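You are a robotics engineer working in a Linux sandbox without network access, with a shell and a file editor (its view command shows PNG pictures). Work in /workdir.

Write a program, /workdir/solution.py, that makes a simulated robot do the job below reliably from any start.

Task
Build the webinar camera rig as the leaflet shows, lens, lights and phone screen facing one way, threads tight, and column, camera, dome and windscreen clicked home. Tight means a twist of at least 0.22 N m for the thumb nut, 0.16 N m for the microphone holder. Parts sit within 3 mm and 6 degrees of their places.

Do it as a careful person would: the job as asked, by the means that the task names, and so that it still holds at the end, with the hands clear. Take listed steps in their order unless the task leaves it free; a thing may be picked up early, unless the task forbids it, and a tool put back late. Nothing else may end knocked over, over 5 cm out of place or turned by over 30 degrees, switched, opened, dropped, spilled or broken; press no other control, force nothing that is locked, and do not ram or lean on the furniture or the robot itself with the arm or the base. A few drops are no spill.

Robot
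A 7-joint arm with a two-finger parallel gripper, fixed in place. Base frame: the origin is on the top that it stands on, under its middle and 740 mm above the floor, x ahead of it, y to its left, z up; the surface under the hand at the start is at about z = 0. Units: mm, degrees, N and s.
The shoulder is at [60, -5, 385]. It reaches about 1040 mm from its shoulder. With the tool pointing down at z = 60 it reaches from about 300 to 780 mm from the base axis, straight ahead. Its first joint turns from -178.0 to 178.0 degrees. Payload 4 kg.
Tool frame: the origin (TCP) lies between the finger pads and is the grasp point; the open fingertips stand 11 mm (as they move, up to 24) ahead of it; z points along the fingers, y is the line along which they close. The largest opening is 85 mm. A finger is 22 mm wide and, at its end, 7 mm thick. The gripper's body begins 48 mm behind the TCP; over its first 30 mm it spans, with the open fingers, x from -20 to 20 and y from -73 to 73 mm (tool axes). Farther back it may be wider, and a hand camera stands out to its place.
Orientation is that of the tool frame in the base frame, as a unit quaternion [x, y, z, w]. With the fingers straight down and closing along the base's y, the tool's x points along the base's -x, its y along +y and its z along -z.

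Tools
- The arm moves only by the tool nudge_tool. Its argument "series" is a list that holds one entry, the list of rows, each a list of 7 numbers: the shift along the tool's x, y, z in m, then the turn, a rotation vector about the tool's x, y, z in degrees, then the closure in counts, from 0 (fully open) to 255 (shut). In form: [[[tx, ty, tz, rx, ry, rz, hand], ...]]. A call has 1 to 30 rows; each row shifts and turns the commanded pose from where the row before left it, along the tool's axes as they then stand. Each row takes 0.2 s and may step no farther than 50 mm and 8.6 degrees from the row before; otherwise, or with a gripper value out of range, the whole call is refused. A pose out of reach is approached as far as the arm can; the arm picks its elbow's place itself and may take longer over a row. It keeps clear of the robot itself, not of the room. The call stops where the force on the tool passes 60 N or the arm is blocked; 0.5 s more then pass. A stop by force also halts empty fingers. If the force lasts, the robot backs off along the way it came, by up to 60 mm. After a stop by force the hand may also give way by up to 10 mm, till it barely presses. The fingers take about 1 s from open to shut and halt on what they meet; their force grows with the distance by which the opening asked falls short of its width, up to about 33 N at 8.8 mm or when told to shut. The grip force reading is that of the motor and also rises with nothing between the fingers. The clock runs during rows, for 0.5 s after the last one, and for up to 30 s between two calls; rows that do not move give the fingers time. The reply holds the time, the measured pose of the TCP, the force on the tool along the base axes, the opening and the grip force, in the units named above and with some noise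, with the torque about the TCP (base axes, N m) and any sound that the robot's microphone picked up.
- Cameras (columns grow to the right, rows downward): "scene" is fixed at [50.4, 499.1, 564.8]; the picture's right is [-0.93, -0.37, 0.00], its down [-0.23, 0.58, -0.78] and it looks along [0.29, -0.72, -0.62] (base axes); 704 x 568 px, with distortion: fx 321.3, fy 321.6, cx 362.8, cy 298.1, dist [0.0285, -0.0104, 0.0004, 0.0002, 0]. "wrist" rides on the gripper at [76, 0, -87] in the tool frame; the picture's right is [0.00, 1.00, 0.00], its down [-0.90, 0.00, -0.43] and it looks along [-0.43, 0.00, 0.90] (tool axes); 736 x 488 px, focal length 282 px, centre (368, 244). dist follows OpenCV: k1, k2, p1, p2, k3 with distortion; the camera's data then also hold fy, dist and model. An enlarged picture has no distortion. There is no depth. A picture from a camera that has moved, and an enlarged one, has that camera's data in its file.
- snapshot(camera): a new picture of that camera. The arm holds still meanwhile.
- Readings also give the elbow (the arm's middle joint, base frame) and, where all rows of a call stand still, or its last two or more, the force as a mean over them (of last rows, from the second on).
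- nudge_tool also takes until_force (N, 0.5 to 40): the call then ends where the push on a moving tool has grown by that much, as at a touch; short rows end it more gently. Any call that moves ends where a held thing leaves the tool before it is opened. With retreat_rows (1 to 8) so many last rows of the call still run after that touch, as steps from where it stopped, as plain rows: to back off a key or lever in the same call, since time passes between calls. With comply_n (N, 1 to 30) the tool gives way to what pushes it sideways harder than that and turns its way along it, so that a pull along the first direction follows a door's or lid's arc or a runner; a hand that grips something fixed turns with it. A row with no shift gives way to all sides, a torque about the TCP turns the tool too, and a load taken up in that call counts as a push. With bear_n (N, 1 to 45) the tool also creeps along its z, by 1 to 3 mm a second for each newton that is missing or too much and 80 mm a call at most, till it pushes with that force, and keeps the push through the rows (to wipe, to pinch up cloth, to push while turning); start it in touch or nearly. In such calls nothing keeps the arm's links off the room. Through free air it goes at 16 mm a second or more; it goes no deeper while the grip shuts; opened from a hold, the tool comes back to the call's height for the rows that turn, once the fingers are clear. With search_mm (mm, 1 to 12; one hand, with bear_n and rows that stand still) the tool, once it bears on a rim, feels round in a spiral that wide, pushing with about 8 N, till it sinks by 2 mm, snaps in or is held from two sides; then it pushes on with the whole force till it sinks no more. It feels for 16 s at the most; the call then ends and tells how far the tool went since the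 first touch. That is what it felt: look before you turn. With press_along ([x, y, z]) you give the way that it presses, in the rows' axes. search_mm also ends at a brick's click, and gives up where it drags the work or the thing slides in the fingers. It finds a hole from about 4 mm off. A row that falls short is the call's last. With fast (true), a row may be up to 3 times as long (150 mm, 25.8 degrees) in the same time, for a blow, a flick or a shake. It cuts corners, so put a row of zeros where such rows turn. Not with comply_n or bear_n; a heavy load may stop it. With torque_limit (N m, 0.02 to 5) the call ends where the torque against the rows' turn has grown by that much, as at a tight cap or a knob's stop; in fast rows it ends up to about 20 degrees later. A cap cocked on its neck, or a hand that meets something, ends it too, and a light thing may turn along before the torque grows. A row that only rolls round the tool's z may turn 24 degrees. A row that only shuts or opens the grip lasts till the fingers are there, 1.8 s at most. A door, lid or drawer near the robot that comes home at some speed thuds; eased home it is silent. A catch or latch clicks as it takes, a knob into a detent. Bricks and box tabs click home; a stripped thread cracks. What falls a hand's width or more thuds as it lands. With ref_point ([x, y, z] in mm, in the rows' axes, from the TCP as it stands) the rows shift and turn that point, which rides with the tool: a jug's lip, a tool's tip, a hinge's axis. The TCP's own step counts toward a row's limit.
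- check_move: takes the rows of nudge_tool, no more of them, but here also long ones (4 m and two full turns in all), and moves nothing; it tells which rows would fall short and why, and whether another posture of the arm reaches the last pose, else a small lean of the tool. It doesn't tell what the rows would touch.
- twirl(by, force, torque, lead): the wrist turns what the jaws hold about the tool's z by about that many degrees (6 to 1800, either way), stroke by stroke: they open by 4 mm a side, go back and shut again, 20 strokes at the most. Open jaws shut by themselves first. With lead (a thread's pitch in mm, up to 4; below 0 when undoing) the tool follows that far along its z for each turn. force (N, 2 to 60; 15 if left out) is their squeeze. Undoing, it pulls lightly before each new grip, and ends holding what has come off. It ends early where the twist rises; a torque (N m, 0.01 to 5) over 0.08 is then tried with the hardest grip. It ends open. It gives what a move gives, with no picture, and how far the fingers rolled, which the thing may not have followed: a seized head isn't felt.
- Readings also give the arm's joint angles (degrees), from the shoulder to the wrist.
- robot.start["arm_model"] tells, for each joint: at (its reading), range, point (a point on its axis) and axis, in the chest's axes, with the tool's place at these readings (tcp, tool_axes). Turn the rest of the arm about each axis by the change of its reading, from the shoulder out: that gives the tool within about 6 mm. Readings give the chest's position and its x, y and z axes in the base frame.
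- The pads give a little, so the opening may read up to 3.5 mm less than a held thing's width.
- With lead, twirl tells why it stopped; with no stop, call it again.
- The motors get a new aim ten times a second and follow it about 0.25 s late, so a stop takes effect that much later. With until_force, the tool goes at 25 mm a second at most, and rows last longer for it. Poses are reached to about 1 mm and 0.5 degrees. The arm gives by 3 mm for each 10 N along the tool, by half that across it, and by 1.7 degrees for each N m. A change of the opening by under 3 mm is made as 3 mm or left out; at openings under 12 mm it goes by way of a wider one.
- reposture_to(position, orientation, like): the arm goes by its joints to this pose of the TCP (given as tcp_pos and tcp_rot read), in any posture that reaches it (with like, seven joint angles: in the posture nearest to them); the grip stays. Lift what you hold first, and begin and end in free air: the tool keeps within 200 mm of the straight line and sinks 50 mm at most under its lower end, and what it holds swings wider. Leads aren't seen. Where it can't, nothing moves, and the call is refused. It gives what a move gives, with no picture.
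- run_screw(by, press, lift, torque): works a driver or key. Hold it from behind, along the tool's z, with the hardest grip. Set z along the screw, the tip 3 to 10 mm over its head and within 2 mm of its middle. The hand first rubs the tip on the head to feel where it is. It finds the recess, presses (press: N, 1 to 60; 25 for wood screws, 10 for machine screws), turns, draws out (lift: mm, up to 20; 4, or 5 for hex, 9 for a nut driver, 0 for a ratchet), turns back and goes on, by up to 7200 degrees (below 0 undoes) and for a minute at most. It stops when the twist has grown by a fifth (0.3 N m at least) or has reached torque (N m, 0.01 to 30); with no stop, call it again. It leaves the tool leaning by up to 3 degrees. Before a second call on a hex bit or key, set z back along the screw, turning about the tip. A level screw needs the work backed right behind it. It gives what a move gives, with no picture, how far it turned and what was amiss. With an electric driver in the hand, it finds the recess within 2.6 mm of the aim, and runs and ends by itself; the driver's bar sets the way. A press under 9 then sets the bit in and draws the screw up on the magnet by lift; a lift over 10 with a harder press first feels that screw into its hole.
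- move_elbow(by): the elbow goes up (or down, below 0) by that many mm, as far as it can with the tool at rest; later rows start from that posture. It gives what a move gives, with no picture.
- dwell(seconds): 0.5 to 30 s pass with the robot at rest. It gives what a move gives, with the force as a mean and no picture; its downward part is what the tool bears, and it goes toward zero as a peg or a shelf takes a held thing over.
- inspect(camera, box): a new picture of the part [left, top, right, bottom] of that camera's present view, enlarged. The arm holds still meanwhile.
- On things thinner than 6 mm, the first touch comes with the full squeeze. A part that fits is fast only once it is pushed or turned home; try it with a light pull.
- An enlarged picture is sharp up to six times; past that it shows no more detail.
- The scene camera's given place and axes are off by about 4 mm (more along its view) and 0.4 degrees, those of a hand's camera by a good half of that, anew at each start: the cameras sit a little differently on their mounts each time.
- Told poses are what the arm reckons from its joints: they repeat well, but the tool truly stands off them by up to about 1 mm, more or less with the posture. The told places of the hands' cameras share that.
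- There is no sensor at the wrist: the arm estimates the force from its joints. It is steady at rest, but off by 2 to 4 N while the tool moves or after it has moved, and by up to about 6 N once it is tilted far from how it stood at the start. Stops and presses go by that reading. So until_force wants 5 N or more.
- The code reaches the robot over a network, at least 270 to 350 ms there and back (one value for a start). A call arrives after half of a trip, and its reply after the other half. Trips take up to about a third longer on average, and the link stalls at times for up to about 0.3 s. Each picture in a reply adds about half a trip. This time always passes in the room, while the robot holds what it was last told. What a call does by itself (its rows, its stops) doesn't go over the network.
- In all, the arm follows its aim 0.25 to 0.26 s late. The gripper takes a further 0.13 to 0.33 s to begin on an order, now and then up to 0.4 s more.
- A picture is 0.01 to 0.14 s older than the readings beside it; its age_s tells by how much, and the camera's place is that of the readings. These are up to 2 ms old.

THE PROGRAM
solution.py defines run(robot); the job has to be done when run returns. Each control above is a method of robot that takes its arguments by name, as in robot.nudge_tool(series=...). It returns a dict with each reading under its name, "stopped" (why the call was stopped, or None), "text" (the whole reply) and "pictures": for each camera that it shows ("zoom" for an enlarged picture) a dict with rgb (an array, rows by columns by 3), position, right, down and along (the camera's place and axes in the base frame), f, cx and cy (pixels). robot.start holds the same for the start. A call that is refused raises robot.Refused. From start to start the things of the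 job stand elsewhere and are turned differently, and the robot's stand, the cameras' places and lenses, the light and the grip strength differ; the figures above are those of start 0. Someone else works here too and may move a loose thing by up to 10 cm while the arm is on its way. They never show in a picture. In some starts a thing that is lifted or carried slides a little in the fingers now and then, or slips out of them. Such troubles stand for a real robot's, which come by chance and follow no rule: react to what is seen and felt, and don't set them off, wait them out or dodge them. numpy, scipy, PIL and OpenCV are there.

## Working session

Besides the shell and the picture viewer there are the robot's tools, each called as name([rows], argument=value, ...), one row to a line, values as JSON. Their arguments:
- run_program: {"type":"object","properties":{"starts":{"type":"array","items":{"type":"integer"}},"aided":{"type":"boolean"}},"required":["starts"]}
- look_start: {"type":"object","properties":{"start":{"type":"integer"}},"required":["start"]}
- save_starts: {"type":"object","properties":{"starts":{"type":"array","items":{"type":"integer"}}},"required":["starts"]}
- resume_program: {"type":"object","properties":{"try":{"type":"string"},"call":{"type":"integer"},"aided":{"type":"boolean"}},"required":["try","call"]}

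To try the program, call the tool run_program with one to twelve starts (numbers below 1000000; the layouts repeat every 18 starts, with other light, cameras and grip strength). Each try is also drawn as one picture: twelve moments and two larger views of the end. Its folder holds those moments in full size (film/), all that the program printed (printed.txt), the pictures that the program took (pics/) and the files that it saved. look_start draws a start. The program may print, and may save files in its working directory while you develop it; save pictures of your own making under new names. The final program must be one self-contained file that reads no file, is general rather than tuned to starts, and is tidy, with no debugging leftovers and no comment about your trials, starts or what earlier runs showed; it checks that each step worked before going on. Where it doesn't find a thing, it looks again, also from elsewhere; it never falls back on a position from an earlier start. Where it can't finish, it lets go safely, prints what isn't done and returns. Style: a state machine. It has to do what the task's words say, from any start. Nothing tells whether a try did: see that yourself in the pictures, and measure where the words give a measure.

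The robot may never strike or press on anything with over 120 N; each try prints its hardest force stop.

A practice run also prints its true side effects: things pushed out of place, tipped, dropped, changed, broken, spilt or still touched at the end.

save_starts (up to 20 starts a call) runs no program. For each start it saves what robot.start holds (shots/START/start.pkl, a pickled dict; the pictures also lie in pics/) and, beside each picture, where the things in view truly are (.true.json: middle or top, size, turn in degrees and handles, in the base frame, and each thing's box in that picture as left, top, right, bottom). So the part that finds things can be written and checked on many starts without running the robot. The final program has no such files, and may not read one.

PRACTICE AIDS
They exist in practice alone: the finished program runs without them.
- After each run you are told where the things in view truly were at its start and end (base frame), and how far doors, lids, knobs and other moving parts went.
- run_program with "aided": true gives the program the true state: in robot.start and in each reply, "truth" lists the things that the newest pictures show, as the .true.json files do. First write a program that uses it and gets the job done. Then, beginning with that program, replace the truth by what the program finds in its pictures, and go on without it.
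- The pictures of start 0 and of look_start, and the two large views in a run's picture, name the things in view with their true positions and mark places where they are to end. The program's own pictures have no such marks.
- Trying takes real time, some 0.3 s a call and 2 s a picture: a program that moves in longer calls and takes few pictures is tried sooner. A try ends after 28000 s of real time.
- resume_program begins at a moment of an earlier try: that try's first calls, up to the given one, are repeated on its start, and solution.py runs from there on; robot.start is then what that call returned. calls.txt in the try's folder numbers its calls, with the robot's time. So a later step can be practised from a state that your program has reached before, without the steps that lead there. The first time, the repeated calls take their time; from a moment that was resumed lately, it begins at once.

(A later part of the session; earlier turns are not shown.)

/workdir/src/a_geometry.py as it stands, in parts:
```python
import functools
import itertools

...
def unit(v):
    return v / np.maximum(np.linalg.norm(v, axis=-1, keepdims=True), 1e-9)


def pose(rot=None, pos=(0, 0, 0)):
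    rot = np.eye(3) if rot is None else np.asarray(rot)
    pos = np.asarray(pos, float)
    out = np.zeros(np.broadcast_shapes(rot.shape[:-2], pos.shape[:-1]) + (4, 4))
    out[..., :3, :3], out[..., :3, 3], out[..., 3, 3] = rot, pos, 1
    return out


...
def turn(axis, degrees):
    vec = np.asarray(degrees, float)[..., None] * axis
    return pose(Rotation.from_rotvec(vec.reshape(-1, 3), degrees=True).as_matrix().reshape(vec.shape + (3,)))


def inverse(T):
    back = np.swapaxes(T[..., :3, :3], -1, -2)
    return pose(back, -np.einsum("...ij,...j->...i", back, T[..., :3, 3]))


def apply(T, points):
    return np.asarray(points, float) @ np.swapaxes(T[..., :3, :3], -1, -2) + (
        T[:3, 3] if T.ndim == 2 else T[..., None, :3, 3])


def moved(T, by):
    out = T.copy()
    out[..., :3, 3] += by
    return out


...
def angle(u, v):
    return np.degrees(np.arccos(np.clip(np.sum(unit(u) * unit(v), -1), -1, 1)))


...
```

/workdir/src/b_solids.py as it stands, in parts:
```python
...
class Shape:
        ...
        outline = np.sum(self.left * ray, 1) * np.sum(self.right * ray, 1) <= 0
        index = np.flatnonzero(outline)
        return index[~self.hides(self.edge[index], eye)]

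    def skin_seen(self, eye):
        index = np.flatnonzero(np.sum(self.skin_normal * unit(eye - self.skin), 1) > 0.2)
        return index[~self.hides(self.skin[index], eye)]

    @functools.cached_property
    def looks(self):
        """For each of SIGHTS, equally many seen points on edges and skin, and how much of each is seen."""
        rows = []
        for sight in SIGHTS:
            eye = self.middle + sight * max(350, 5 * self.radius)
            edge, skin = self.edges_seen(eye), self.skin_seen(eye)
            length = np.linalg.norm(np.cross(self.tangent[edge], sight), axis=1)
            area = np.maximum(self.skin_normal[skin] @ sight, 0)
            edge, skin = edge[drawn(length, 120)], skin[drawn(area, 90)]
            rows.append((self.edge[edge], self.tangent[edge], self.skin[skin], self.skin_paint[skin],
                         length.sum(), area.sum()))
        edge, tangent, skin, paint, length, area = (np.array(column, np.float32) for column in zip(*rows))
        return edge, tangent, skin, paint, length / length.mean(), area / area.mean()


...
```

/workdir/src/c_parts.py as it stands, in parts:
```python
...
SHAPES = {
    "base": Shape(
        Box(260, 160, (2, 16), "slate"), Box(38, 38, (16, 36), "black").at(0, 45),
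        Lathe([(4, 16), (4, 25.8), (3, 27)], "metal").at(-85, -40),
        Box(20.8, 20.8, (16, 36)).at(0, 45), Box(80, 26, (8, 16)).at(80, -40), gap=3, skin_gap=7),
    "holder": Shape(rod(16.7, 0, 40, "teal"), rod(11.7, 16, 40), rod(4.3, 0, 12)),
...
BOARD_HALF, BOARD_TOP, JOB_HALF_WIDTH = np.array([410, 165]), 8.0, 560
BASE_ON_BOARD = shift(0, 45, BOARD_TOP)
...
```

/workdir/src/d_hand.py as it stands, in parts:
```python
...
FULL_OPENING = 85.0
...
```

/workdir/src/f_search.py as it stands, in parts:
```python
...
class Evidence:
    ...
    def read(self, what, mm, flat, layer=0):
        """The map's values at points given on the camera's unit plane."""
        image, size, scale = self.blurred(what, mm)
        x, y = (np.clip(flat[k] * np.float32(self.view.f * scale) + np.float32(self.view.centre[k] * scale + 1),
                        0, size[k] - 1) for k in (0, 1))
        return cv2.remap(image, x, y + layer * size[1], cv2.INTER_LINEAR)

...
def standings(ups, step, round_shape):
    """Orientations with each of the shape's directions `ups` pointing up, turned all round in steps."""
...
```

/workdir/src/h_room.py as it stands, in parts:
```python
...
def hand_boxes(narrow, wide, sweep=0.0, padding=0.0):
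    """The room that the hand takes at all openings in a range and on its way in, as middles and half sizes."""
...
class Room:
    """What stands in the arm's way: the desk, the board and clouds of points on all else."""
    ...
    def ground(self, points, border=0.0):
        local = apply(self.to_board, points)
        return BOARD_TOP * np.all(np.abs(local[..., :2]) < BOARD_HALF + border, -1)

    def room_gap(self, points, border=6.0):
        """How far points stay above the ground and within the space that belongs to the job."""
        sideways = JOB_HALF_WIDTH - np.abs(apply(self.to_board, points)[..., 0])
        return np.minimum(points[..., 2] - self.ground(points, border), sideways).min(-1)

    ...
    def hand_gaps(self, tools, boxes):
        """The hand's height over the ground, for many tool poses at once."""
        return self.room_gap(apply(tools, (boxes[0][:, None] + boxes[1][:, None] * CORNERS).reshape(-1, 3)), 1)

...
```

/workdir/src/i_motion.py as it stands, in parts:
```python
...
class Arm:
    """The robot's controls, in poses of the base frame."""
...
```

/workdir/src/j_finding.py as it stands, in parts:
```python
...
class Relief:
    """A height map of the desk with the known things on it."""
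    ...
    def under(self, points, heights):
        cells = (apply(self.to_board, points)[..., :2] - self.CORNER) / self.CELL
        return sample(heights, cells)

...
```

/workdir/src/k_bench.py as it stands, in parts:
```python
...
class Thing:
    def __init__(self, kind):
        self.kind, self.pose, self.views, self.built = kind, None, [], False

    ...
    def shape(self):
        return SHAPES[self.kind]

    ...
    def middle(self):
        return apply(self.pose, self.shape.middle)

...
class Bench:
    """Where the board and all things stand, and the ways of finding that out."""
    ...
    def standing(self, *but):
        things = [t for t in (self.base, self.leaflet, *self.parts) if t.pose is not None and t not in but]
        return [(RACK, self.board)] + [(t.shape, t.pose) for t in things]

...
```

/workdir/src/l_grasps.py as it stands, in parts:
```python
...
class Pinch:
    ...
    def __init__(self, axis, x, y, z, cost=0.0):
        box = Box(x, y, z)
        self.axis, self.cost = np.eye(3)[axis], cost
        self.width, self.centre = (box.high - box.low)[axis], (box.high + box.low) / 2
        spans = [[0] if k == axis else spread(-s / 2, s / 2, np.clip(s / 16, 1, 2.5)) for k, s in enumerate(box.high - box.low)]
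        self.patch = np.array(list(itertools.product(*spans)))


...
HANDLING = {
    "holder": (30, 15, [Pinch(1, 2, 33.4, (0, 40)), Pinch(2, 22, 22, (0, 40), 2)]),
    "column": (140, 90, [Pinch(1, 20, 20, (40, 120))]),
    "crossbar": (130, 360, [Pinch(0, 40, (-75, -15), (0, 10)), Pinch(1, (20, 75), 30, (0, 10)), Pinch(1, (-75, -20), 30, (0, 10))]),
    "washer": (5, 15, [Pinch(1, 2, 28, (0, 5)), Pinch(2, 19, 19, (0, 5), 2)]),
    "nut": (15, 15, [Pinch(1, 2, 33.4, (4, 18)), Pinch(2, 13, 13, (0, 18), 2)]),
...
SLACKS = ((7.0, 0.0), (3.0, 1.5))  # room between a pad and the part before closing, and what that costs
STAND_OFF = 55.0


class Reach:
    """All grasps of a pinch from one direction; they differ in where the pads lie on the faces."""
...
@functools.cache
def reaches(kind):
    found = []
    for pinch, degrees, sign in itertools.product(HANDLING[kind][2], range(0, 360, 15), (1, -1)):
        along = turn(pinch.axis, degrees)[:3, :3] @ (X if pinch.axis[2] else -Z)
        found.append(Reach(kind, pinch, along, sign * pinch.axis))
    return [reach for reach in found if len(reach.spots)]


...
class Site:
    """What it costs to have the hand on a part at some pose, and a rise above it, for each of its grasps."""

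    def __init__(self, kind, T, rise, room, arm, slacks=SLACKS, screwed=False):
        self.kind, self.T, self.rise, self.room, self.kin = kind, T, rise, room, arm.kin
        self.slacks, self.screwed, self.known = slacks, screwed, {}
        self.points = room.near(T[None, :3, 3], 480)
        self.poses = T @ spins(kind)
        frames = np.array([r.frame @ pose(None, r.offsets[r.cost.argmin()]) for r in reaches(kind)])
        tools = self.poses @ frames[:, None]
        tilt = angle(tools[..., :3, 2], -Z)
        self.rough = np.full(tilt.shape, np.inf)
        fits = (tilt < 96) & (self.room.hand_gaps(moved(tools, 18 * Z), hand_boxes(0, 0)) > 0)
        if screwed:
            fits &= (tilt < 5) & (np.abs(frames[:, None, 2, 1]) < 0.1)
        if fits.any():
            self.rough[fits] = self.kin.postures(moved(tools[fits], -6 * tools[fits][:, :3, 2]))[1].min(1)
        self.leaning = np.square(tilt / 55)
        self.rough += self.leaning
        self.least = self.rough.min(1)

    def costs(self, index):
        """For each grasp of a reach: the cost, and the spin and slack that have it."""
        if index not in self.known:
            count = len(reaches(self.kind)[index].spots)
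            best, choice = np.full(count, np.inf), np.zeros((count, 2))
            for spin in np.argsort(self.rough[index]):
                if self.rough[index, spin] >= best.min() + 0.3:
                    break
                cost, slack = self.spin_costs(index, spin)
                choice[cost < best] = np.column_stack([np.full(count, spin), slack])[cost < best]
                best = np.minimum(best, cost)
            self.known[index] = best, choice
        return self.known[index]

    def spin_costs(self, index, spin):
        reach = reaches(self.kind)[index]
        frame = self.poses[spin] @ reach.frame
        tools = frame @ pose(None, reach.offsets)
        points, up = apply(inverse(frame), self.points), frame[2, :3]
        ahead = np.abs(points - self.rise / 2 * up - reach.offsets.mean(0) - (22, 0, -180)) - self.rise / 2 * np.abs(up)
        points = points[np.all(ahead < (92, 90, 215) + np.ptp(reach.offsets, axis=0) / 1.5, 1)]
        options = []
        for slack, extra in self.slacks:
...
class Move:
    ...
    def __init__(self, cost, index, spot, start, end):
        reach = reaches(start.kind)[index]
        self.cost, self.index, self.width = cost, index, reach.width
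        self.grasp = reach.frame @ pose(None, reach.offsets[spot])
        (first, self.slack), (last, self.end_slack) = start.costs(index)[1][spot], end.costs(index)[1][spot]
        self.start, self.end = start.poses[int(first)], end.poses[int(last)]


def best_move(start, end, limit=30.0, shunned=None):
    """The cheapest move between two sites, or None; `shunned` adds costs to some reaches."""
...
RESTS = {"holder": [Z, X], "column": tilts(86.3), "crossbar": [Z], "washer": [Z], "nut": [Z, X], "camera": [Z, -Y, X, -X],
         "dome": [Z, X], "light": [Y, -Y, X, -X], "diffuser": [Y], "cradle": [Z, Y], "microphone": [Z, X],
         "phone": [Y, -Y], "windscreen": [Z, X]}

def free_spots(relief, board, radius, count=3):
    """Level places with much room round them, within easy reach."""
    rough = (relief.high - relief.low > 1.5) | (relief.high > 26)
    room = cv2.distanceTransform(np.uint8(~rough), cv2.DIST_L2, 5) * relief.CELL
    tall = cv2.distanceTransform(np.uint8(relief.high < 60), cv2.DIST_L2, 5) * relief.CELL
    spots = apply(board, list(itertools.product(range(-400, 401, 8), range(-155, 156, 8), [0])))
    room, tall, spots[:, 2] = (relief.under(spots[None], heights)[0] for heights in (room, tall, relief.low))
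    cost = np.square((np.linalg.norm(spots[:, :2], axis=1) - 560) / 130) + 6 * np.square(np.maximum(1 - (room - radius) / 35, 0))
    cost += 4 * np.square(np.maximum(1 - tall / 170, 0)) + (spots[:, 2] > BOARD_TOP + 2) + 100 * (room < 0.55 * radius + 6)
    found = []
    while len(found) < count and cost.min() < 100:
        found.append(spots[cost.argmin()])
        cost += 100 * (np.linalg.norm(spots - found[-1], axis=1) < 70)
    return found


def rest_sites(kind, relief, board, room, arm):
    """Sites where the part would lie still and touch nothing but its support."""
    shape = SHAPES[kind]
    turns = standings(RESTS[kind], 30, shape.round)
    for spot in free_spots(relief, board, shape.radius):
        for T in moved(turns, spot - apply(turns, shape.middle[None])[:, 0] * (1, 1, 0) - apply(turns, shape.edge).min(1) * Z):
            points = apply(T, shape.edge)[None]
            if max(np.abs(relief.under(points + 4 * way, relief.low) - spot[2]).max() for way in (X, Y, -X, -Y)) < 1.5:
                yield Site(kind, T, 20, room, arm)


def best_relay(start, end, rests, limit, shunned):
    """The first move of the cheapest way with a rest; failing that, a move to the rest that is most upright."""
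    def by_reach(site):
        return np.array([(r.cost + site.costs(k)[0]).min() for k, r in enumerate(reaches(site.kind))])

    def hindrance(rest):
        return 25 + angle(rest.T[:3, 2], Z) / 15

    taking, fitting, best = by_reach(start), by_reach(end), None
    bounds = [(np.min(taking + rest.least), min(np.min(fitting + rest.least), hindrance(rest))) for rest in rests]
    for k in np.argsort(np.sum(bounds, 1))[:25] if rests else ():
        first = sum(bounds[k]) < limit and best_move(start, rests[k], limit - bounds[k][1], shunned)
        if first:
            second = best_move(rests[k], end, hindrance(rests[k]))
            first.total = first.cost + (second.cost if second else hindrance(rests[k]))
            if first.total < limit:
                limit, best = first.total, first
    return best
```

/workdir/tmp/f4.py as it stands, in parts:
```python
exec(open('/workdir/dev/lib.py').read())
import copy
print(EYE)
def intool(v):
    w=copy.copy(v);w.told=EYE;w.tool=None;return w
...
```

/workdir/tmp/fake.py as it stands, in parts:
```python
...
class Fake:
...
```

```bash
cd /workdir; export OMP_NUM_THREADS=1 OPENBLAS_NUM_THREADS=1
K=holder,column,nut,dome,light,cradle,microphone,windscreen
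(timeout 570 python3 tmp/p1.py "range(0,9)" $K > tmp/o1.txt 2>&1 &  timeout 570 python3 tmp/p1.py "range(9,18)" $K > tmp/o2.txt 2>&1; wait); cat tmp/o1.txt tmp/o2.txt
```

```text
0: hold 1(1>0) colu 1(4>4)r86+3(26>60) nut 3(1>0) dome 9(5>0)r90+7(15>75) ligh 3(20>45) ligh 9(15>75)r90+6(30>60) crad 6(45>45) micr 2(30>30) wind 1(15>15)  54
1: hold 1(0>0) colu 3(21>60) nut 7(50>60)r0+3(0>0) dome 8(7>90) ligh 2(12>0)r90+4(45>45) ligh 23(1>90)r90+4(45>45) crad 6(45>45) micr 3(30>30) wind 1(0>0)  18
2: hold 1(0>0) colu 10(26>60) nut 3(13>15)r0+3(0>0) dome 12(6>90) ligh 5(35>60) ligh 2(15>15) crad 7(46>45) micr 2(30>30) wind 2(35>30)r90+3(45>45)  27
3: hold 1(16>30)r0+1(0>0) colu 6(10>75) nut 3(1>0) dome 9(4>90) ligh 2(7>15)r90+4(45>45) ligh 10(30>60)r90+8(15>90) crad 4(46>45) micr **FAIL** wind 1(0>0)  21
4: hold 2(0>0) colu 3(19>19)r86+6(11>75) nut 4(8>0) dome 7(16>75) ligh 13(30>60)r90+6(45>45) ligh 1(0>0) crad 5(46>45) micr 2(30>30) wind 2(29>30)  8
5: hold 1(0>0) colu 6(26>60) nut 7(1>0)r0+3(0>0) dome 8(5>90) ligh 6(59>30) ligh 3(15>15)r90+3(45>45) crad 6(29>60) micr 2(30>30) wind 2(15>15)  14
6: hold 1(0>0) colu **FAIL** nut 5(35>45)r0+3(0>0) dome 5(9>0)r90+7(15>75) ligh 10(4>60) ligh 3(14>60) crad 5(36>45) micr 3(9>60) wind 1(15>15)  66
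7: hold 2(30>30)r0+1(0>0) colu 6(26>60) nut 3(2>0) dome 8(6>90) ligh 5(23>60)r90+4(45>45) ligh 12(8>90) crad 3(30>30) micr 2(30>30) wind 1(14>15)  18
8: hold 3(0>0) colu 4(27>60) nut 5(1>0) dome 8(15>75) ligh 7(44>45)r90+6(60>30) ligh 3(19>30)r90+3(45>45) crad **FAIL** micr 3(30>30) wind 2(21>0)  16
9: hold 1(0>0) colu 4(27>60) nut 4(32>30)r0+3(0>0) dome 6(34>0)r90+7(15>75) ligh 2(8>0)r90+3(45>45) ligh 2(14>15)r90+7(60>30) crad 6(45>45) micr 2(30>30) wind 3(31>30)  78
10: hold 1(1>0) colu 7(17>75) nut 3(15>15)r0+3(0>0) dome 9(27>0)r90+6(0>90) ligh 5(11>90) ligh 3(15>15)r90+7(60>30) crad 3(30>30) micr 2(30>30) wind 3(24>15)r90+3(60>30)  88
11: hold 1(1>0) colu **FAIL** nut 5(20>30)r0+3(0>0) dome 8(12>75) ligh 7(34>60) ligh 19(16>75)r90+6(30>60) crad 4(30>30) micr 2(30>30) wind 2(34>30)r90+3(60>30)  37
12: hold 2(0>0) colu **FAIL** nut 3(1>0) dome 8(17>0)r90+7(15>75) ligh 4(2>15)r90+3(30>60) ligh 10(30>60) crad 4(30>30) micr 2(30>30) wind 1(0>0)  49
13: hold 1(15>15)r0+1(0>0) colu 4(41>45) nut 6(35>45)r0+3(0>0) dome 8(7>90) ligh 2(9>0)r90+3(45>45) ligh 3(1>0)r90+7(60>30) crad 5(45>45) micr 2(30>30) wind 2(19>30)  22
14: hold 1(0>0) colu 3(41>45) nut 3(1>0) dome 9(18>90) ligh 7(36>60) ligh 6(44>45)r90+8(15>90) crad 6(45>45) micr 2(30>30) wind 2(14>30)  9
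15: hold 1(1>0) colu 5(26>60) nut 3(1>0) dome 8(8>90) ligh 4(2>0)r90+3(45>45) ligh 3(21>0)r90+4(30>60) crad 2(1>0)r90+5(45>45) micr 2(30>30) wind **FAIL**  25
16: hold 2(30>30)r0+1(0>0) colu 8(14>75) nut 3(3>0) dome **FAIL** ligh 2(0>0)r90+3(45>45) ligh 4(3>30) crad 6(46>45) micr 4(0>0) wind 1(15>15)  27
17: hold 1(1>0) colu **FAIL** nut 3(15>15)r0+3(0>0) dome 9(15>75) ligh 1(10>0)r90+3(45>45) ligh 10(45>45)r90+8(15>90) crad 6(45>45) micr 7(9>90) wind 1(0>0)  24
```

```bash
cd /workdir; cat > tmp/p2.py <<'E'
exec(open('/workdir/tmp/fake.py').read())
for a in sys.argv[1:]:
    n,kind=a.split(':');n=int(n)
    f=Fake(n);arm=Arm(f);b=Bench(arm);b.board,b.leaflet.pose,P=pickle.load(open(f'data/st{n}.pkl','rb'));b.base.pose=b.board@BASE_ON_BOARD
    for t,(k,T) in zip(b.parts,P): t.pose=T
    th=[t for t in b.parts if t.kind==kind][0];c=th.middle;rad=unit((c-arm.kin.shoulder)*[1,1,0])
    print(a,'board',apply(inverse(b.board),c),'r',np.linalg.norm((c-arm.kin.shoulder)[:2]).round(),'axes vs radial',angle(th.pose[:3,:3].T,rad).round(),'vs up',angle(th.pose[:3,:3].T,Z).round(),'foot r',np.linalg.norm((th.pose[:3,3]-arm.kin.shoulder)[:2]).round())
    print('  near',[(t.kind,int(np.linalg.norm(t.middle-c))) for t in b.parts if t is not th and np.linalg.norm(t.middle-c)<130])
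    for name,room in (('all',b.room(th)),('empty',Room(b.board,[]))):
        A=Site(kind,th.pose,30,room,arm);print('  ',name,'rough',A.least.min().round(1),np.isfinite(A.least).sum(),'exact',min((r.cost+A.costs(k)[0]).min() for k,r in enumerate(reaches(kind))))
k=arm.kin;print(k.upper,k.fore,k.hand,k.shoulder)
E
timeout 500 python3 tmp/p2.py 6:column 11:column 12:column 17:column 8:cradle 15:windscreen 16:dome 0:column 1:column
```

```text
6:column board [-277.04 -151.32   23.14] r 784.0 axes vs radial [94.  7. 84.] vs up [170.  95.  81.] foot r 779.0
  near [('washer', 94)]
   all rough inf 0 exact inf
   empty rough inf 0 exact inf
11:column board [-307.42  -54.22   22.14] r 740.0 axes vs radial [ 92. 159.  69.] vs up [ 4. 90. 86.] foot r 716.0
  near [('camera', 81)]
   all rough 0.1 14 exact 1.9314109950175642
   empty rough 0.1 14 exact 1.5384148534630206
12:column board [-246.49  113.66   22.83] r 230.0 axes vs radial [ 87.  55. 144.] vs up [ 3. 91. 87.] foot r 297.0
  near []
   all rough 0.4 16 exact 4.522215672860355
   empty rough 0.4 16 exact 2.1510172107232695
17:column board [-385.3  -159.21   20.07] r 835.0 axes vs radial [ 95. 156. 113.] vs up [173.  87.  84.] foot r 868.0
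  near [('nut', 125)]
   all rough inf 0 exact inf
   empty rough inf 0 exact inf
8:cradle board [419.39 -25.3   24.26] r 813.0 axes vs radial [35. 57. 79.] vs up [ 96. 101.  12.] foot r 810.0
  near [('light', 125)]
   all rough 0.5 10 exact inf
   empty rough 0.5 10 exact 1.9765857206319717
15:windscreen board [-445.94 -142.44   17.44] r 944.0 axes vs radial [ 88. 126.  36.] vs up [ 7. 83. 87.] foot r 928.0
  near [('microphone', 118)]
   all rough 1.1 10 exact inf
   empty rough 1.1 10 exact inf
16:dome board [-136.18  158.28   18.15] r 502.0 axes vs radial [122.  43.  64.] vs up [32. 61. 77.] foot r 498.0
  near [('microphone', 52)]
   all rough 0.0 84 exact 7.103985317649851
   empty rough 0.0 84 exact 2.611278089307292
0:column board [-364.87   25.48   23.48] r 718.0 axes vs radial [ 89. 161.  71.] vs up [176.  90.  86.] foot r 697.0
  near [('holder', 128), ('windscreen', 94), ('dome', 119), ('camera', 117), ('microphone', 108)]
   all rough 0.0 18 exact 1.1254022948957907
   empty rough 0.0 18 exact 1.1254022948957907
1:column board [-284.47 -158.97   18.82] r 756.0 axes vs radial [ 97.  42. 131.] vs up [171.  91.  81.] foot r 809.0
  near [('washer', 104), ('dome', 96)]
   all rough 0.1 12 exact 2.1893394086521196
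   empty rough 0.1 12 exact 2.1893394086521196
420.7630554042097 314.386858010339 309.5005410905892 [ 59.9  -0.2 384.9]
```

```bash
cd /workdir && python3 - <<'E'
def sub(p,a,b):
    s=open(p).read(); assert a in s,(p,a); open(p,'w').write(s.replace(a,b))
g='/workdir/src/l_grasps.py'
sub(g,'''        self.patch = np.array(list(itertools.product(*spans)))
''','''        self.patch, self.size = np.array(list(itertools.product(*spans))), box.high - box.low
        self.first = X if axis == 2 else -Z

    def askew(self):
        """The same faces met at a slant, which is good enough to bring a part nearer."""
        for about, degrees in itertools.product((self.first, np.cross(self.first, self.axis)), (-30, -15, 15, 30)):
            other, rot = copy.copy(self), turn(about, degrees)[:3, :3]
            other.axis, other.first, other.cost = rot @ self.axis, rot @ self.first, self.cost + abs(degrees) / 8
            other.width = np.abs(other.axis) @ np.minimum(self.size, self.width * 1.2)
            if other.width < FULL_OPENING - 8:
                yield other
''')
sub(g,'''def reaches(kind):
    found = []
    for pinch, degrees, sign in itertools.product(HANDLING[kind][2], range(0, 360, 15), (1, -1)):
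        along = turn(pinch.axis, degrees)[:3, :3] @ (X if pinch.axis[2] else -Z)
        found.append(Reach(kind, pinch, along, sign * pinch.axis))
''','''def reaches(kind, askew):
    pinches = [other for pinch in HANDLING[kind][2] for other in (pinch.askew() if askew else [pinch])]
    found = [Reach(kind, pinch, turn(pinch.axis, degrees)[:3, :3] @ pinch.first, sign * pinch.axis)
             for pinch, degrees, sign in itertools.product(pinches, range(0, 360, 15), (1, -1))]
''')
s=open(g).read()
s=s.replace("slacks=SLACKS, screwed=False):","slacks=SLACKS, screwed=False, askew=False):")
s=s.replace("self.slacks, self.screwed, self.known = slacks, screwed, {}","self.reaches, self.slacks, self.screwed, self.known = reaches(kind, askew), slacks, screwed, {}")
s=s.replace("for r in reaches(kind)])","for r in self.reaches])").replace("reaches(self.kind)","self.reaches").replace("reaches(start.kind)","start.reaches")
s=s.replace('''        fits = (tilt < 96) & (self.room.hand_gaps(moved(tools, 18 * Z), hand_boxes(0, 0)) > 0)
        if screwed:
            fits &= (tilt < 5) & (np.abs(frames[:, None, 2, 1]) < 0.1)
        if fits.any():
''','''        fits = tilt < (5 if screwed else 96)
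        fits[fits] = self.room.hand_gaps(moved(tools[fits], 18 * Z), hand_boxes(0, 0)) > 0
        if fits.any():
''')
s=s.replace('''    def spin_costs(''','''    @functools.cached_property
    def bounds(self):
        """For each reach, the least that a grasp here can cost; exact for the better ones."""
        bounds, best = self.least + [reach.cost.min() for reach in self.reaches], np.inf
        for index in np.argsort(bounds):
            if bounds[index] >= best + 6:
                break
            bounds[index] = np.min(self.reaches[index].cost + self.costs(index)[0])
            best = min(best, bounds[index])
        return bounds

    def spin_costs(''')
s=s.replace('''    def by_reach(site):
        return np.array([(r.cost + site.costs(k)[0]).min() for k, r in enumerate(reaches(site.kind))])

''','').replace('''    taking, fitting, best = by_reach(start), by_reach(end), None
    bounds = [(np.min(taking + rest.least), min(np.min(fitting + rest.least), hindrance(rest))) for rest in rests]
''','''    best = None
    bounds = [(np.min(start.bounds + rest.least), min(np.min(end.bounds + rest.least), hindrance(rest))) for rest in rests]
''')
a=s.index('def rest_sites');b=s.index('def best_relay')
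s=s[:a]+'''def rest_poses(shape, turns, relief, spots):
    """Poses, turned so and over the spots, in which the shape would touch nothing but its support."""
    for spot in spots:
        for T in moved(turns, spot - apply(turns, shape.middle[None])[:, 0] * (1, 1, 0) - apply(turns, shape.edge).min(1) * Z):
            points = apply(T, shape.edge)[None]
            if max(np.abs(relief.under(points + 4 * way, relief.low) - spot[2]).max() for way in (X, Y, -X, -Y)) < 1.5:
                yield T


'''+s[b:]
s=s.replace('''    found = []
    while len(found) < count and cost.min() < 100:''','''    cost += 3 * np.square(np.maximum(1 - np.abs(apply(inverse(board), spots)[:, 1] + 200) / 90, 0))
    found = []
    while len(found) < count and cost.min() < 100:''')
s=s.replace("def free_spots(relief, board, radius, count=3):","def free_spots(relief, board, radius, count=4):")
s+='''class Planner:
    """Chooses the next move for a part that is to end at a goal, by way of a rest if need be."""

    def __init__(self, arm, bench, coming):
        self.arm, self.bench, self.coming = arm, bench, coming

    def site(self, thing, room, askew=False):
        return Site(thing.kind, thing.pose, LIFT, room, self.arm, askew=askew)

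    def seat(self, step, goal, room):
        return Site(step.kind, goal, step.depth + HOVER, room, self.arm, ((RELEASE, 0),), bool(step.twist))

    def rests(self, thing, turns, room, askew=False):
        relief = Relief(self.bench.board, self.bench.standing(thing) + self.coming)
        spots = free_spots(relief, self.bench.board, thing.shape.radius)
        return [Site(thing.kind, T, 20, room, self.arm, askew=askew) for T in rest_poses(thing.shape, turns, relief, spots)]

    def onward(self, thing, step, goal, *ignored):
        room = self.bench.room(thing, *ignored)
        start, end = self.site(thing, room), self.seat(step, goal, room)
        direct = best_move(start, end, shunned=thing.shunned)
        if direct:
            direct.final = True
        if direct and (direct.cost < end.bounds.min() + 7 or np.isinf(start.bounds.min())):
            return direct
        if np.isinf(end.bounds.min()):
            return None
        return self.aside(thing, start, end, direct.cost - 3 if direct else 70) or direct

    def aside(self, thing, start, end, limit=70):
        """A move to a rest from which the part can be taken better."""
        if np.isfinite(start.bounds.min()):
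            rests = self.rests(thing, standings(RESTS[thing.kind], 30, thing.shape.round), start.room)
            return best_relay(start, end, rests, limit, thing.shunned)

    def haul(self, thing):
        """A move that brings a part, lying as it does, to where there is more room."""
        room, best = self.bench.room(thing), None
        start = self.site(thing, room, askew=True)
        for rest in self.rests(thing, turn(Z, np.arange(-60, 61, 30)) @ pose(thing.pose[:3, :3]), room, askew=True):
            best = best_move(start, rest, best.cost if best else 45) or best
        if best:
            best.askew = True
        return best


'''
s=s.replace("        self.cost, self.index, self.width = cost, index, reach.width\n","        self.cost, self.index, self.width, self.final, self.askew = cost, index, reach.width, False, False\n")
s=s.replace("STAND_OFF = 55.0\n","STAND_OFF, LIFT, HOVER, RELEASE = 55.0, 30.0, 7.0, 3.5\n")
open(g,'w').write(s)
sub('/workdir/src/a_geometry.py',"import functools\n","import copy\nimport functools\n")
sub('/workdir/src/k_bench.py',"self.kind, self.pose, self.views, self.built = kind, None, [], False","self.kind, self.pose, self.views, self.built, self.shunned = kind, None, [], False, {}")
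sub('/workdir/src/h_room.py','''        return np.minimum(points[..., 2] - self.ground(points, border), sideways).min(-1)''','''        return np.minimum(points[..., 2] - self.ground(points, border), sideways).min(-1, initial=999)''')
E
cat > tmp/p1.py <<'E'
exec(open('/workdir/tmp/fake.py').read())
only=sys.argv[2].split(',') if len(sys.argv)>2 else None
def d(m): return f"{m.cost:.0f}({angle((m.start@m.grasp)[:3,2],-Z):.0f}>{angle((m.end@m.grasp)[:3,2],-Z):.0f})"
for n in eval(sys.argv[1]):
    f=Fake(n);arm=Arm(f);b=Bench(arm);b.board,b.leaflet.pose,P=pickle.load(open(f'data/st{n}.pkl','rb'));b.base.pose=b.board@BASE_ON_BOARD
    for t,(k,T) in zip(b.parts,P): t.pose=T
    goals={'base':b.base.pose};line=f'{n}: ';t0=time.time()
    for s in STEPS: goals[s.name]=goals[s.on]@s.place
    for i,s in enumerate(STEPS):
        th=[t for t in b.parts if t.kind==s.kind and not t.built][0];G=goals[s.name]
        if th.pose is not None and (not only or s.kind in only):
            line+=s.kind[:4]+' ';pl=Planner(arm,b,[(SHAPES[x.kind],goals[x.name]) for x in STEPS[:i]])
            for hop in range(4):
                m=pl.onward(th,s,G) or pl.haul(th)
                if m and not m.final: line+=d(m)+'rH'[m.askew]+f'{angle(m.end[:3,2],Z):.0f}+';th.pose=m.end
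                else: line+=d(m)+' ' if m else '**FAIL** ';break
        th.pose,th.built=G,True
    print(line,round(time.time()-t0),flush=True)
E
export OMP_NUM_THREADS=1 OPENBLAS_NUM_THREADS=1
K=column,dome,cradle,windscreen
(timeout 570 python3 tmp/p1.py "6,11,12" $K > tmp/o1.txt 2>&1 &  timeout 570 python3 tmp/p1.py "8,15,16,17" $K > tmp/o2.txt 2>&1; wait); cat tmp/o1.txt tmp/o2.txt
```

```text
6: colu 8(26>26)H81+4(23>23)H81+2(37>45) dome 5(9>0)r90+7(15>75) crad 5(36>45) wind 1(15>15)  71
11: colu 5(16>16)H86+4(16>16)H86+4(16>16)H86+4(16>16)H86+dome 8(12>75) crad 4(30>30) wind 2(34>30)r90+3(60>30)  46
12: colu 8(23>23)H87+5(3>90) dome 8(17>0)r90+7(15>75) crad 4(30>30) wind 1(0>0)  53
8: colu 4(27>60) dome 8(15>75) crad 9(23>23)H12+3(20>30) wind 2(21>0)  17
15: colu 5(26>60) dome 8(8>90) crad 2(1>0)r90+5(45>45) wind 6(50>46)H87+1(7>0)r90+4(60>30)  71
16: colu 8(14>75) dome 15(33>5)H77+6(2>75) crad 6(46>45) wind 1(15>15)  33
17: colu 9(27>27)H84+2(21>19)r86+2(19>19)r86+2(19>19)r86+dome 9(15>75) crad 6(45>45) wind 1(0>0)  20
```

```bash
cd /workdir && python3 - <<'E'
g='/workdir/src/l_grasps.py'
s=open(g).read()
a=s.index('def free_spots');b=s.index('def best_relay')
s=s[:a]+'''def rest_poses(shape, turns, relief, board):
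    """For each of the turns, poses on level places that have room round them and lie within easy reach."""
    rough = (relief.high - relief.low > 1.5) | (relief.high > 26)
    flat, loose, low = (cv2.distanceTransform(np.uint8(mask), cv2.DIST_L2, 5) * relief.CELL
                        for mask in (~rough, relief.high < 26, relief.high < 60))
    spots = apply(board, list(itertools.product(range(-456, 441, 8), range(-136, 185, 8), [0])))
    spots[:, 2] = relief.under(spots[None], relief.low)[0]
    handy = np.square((np.linalg.norm(spots[:, :2], axis=1) - 540) / 130) + 1.5 * (np.abs(spots[:, 2] - BOARD_TOP) > 2)
    handy += 4 * np.square(np.maximum(1 - relief.under(spots[None], low)[0] / 170, 0))
    for T in moved(turns, -apply(turns, shape.middle[None])[:, 0] * (1, 1, 0) - apply(turns, shape.edge).min(1) * Z):
        points = spots[:, None] + apply(T, shape.edge[::len(shape.edge) // 40 + 1])
        level, room = relief.under(points, flat), relief.under(points, loose)
        cost = handy + np.square(np.maximum(1 - level.min(1) / 25, 0)) + 8 * np.mean(np.square(np.maximum(1 - room / 50, 0)), 1)
        cost += 100 * ((level.min(1) < 5) | (np.abs(relief.under(points, relief.low) - spots[:, 2:]).max(1) > 1.5))
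        for _ in range(2):
            if cost.min() < 100:
                yield moved(T, spots[cost.argmin()])
                cost += 100 * (np.linalg.norm(spots - spots[cost.argmin()], axis=1) < 110)


'''+s[b:]
s=s.replace('''        spots = free_spots(relief, self.bench.board, thing.shape.radius)
        return [Site(thing.kind, T, 20, room, self.arm, askew=askew) for T in rest_poses(thing.shape, turns, relief, spots)]''','''        return [Site(thing.kind, T, 20, room, self.arm, askew=askew)
                for T in rest_poses(thing.shape, turns, relief, self.bench.board)]''')
open(g,'w').write(s)
E
export OMP_NUM_THREADS=1 OPENBLAS_NUM_THREADS=1
K=column,dome,cradle,windscreen
(timeout 570 python3 tmp/p1.py "6,11,12" $K > tmp/o1.txt 2>&1 &  timeout 570 python3 tmp/p1.py "8,15,16,17" $K > tmp/o2.txt 2>&1; wait); cat tmp/o1.txt tmp/o2.txt
```

```text
6: colu 4(13>13)H81+4(22>60) dome 6(17>15)r90+7(15>75) crad 5(36>45) wind 1(15>15)  82
11: colu 2(19>19)r86+4(26>60) dome 8(12>75) crad 4(30>30) wind 2(34>30)r90+3(60>30)  39
12: colu 5(33>34)r86+4(26>60) dome 8(17>0)r90+7(15>75) crad 4(30>30) wind 1(0>0)  63
8: colu 4(27>60) dome 8(15>75) crad 9(23>23)H12+3(20>30) wind 2(21>0)  18
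15: colu 5(26>60) dome 8(8>90) crad 3(1>0)r90+5(45>45) wind 6(50>50)H87+1(9>0)r90+3(60>30)  54
16: colu 8(14>75) dome 16(33>10)H77+7(2>75) crad 6(46>45) wind 1(15>15)  37
17: colu 9(27>27)H84+3(24>60) dome 9(15>75) crad 6(45>45) wind 1(0>0)  18
```

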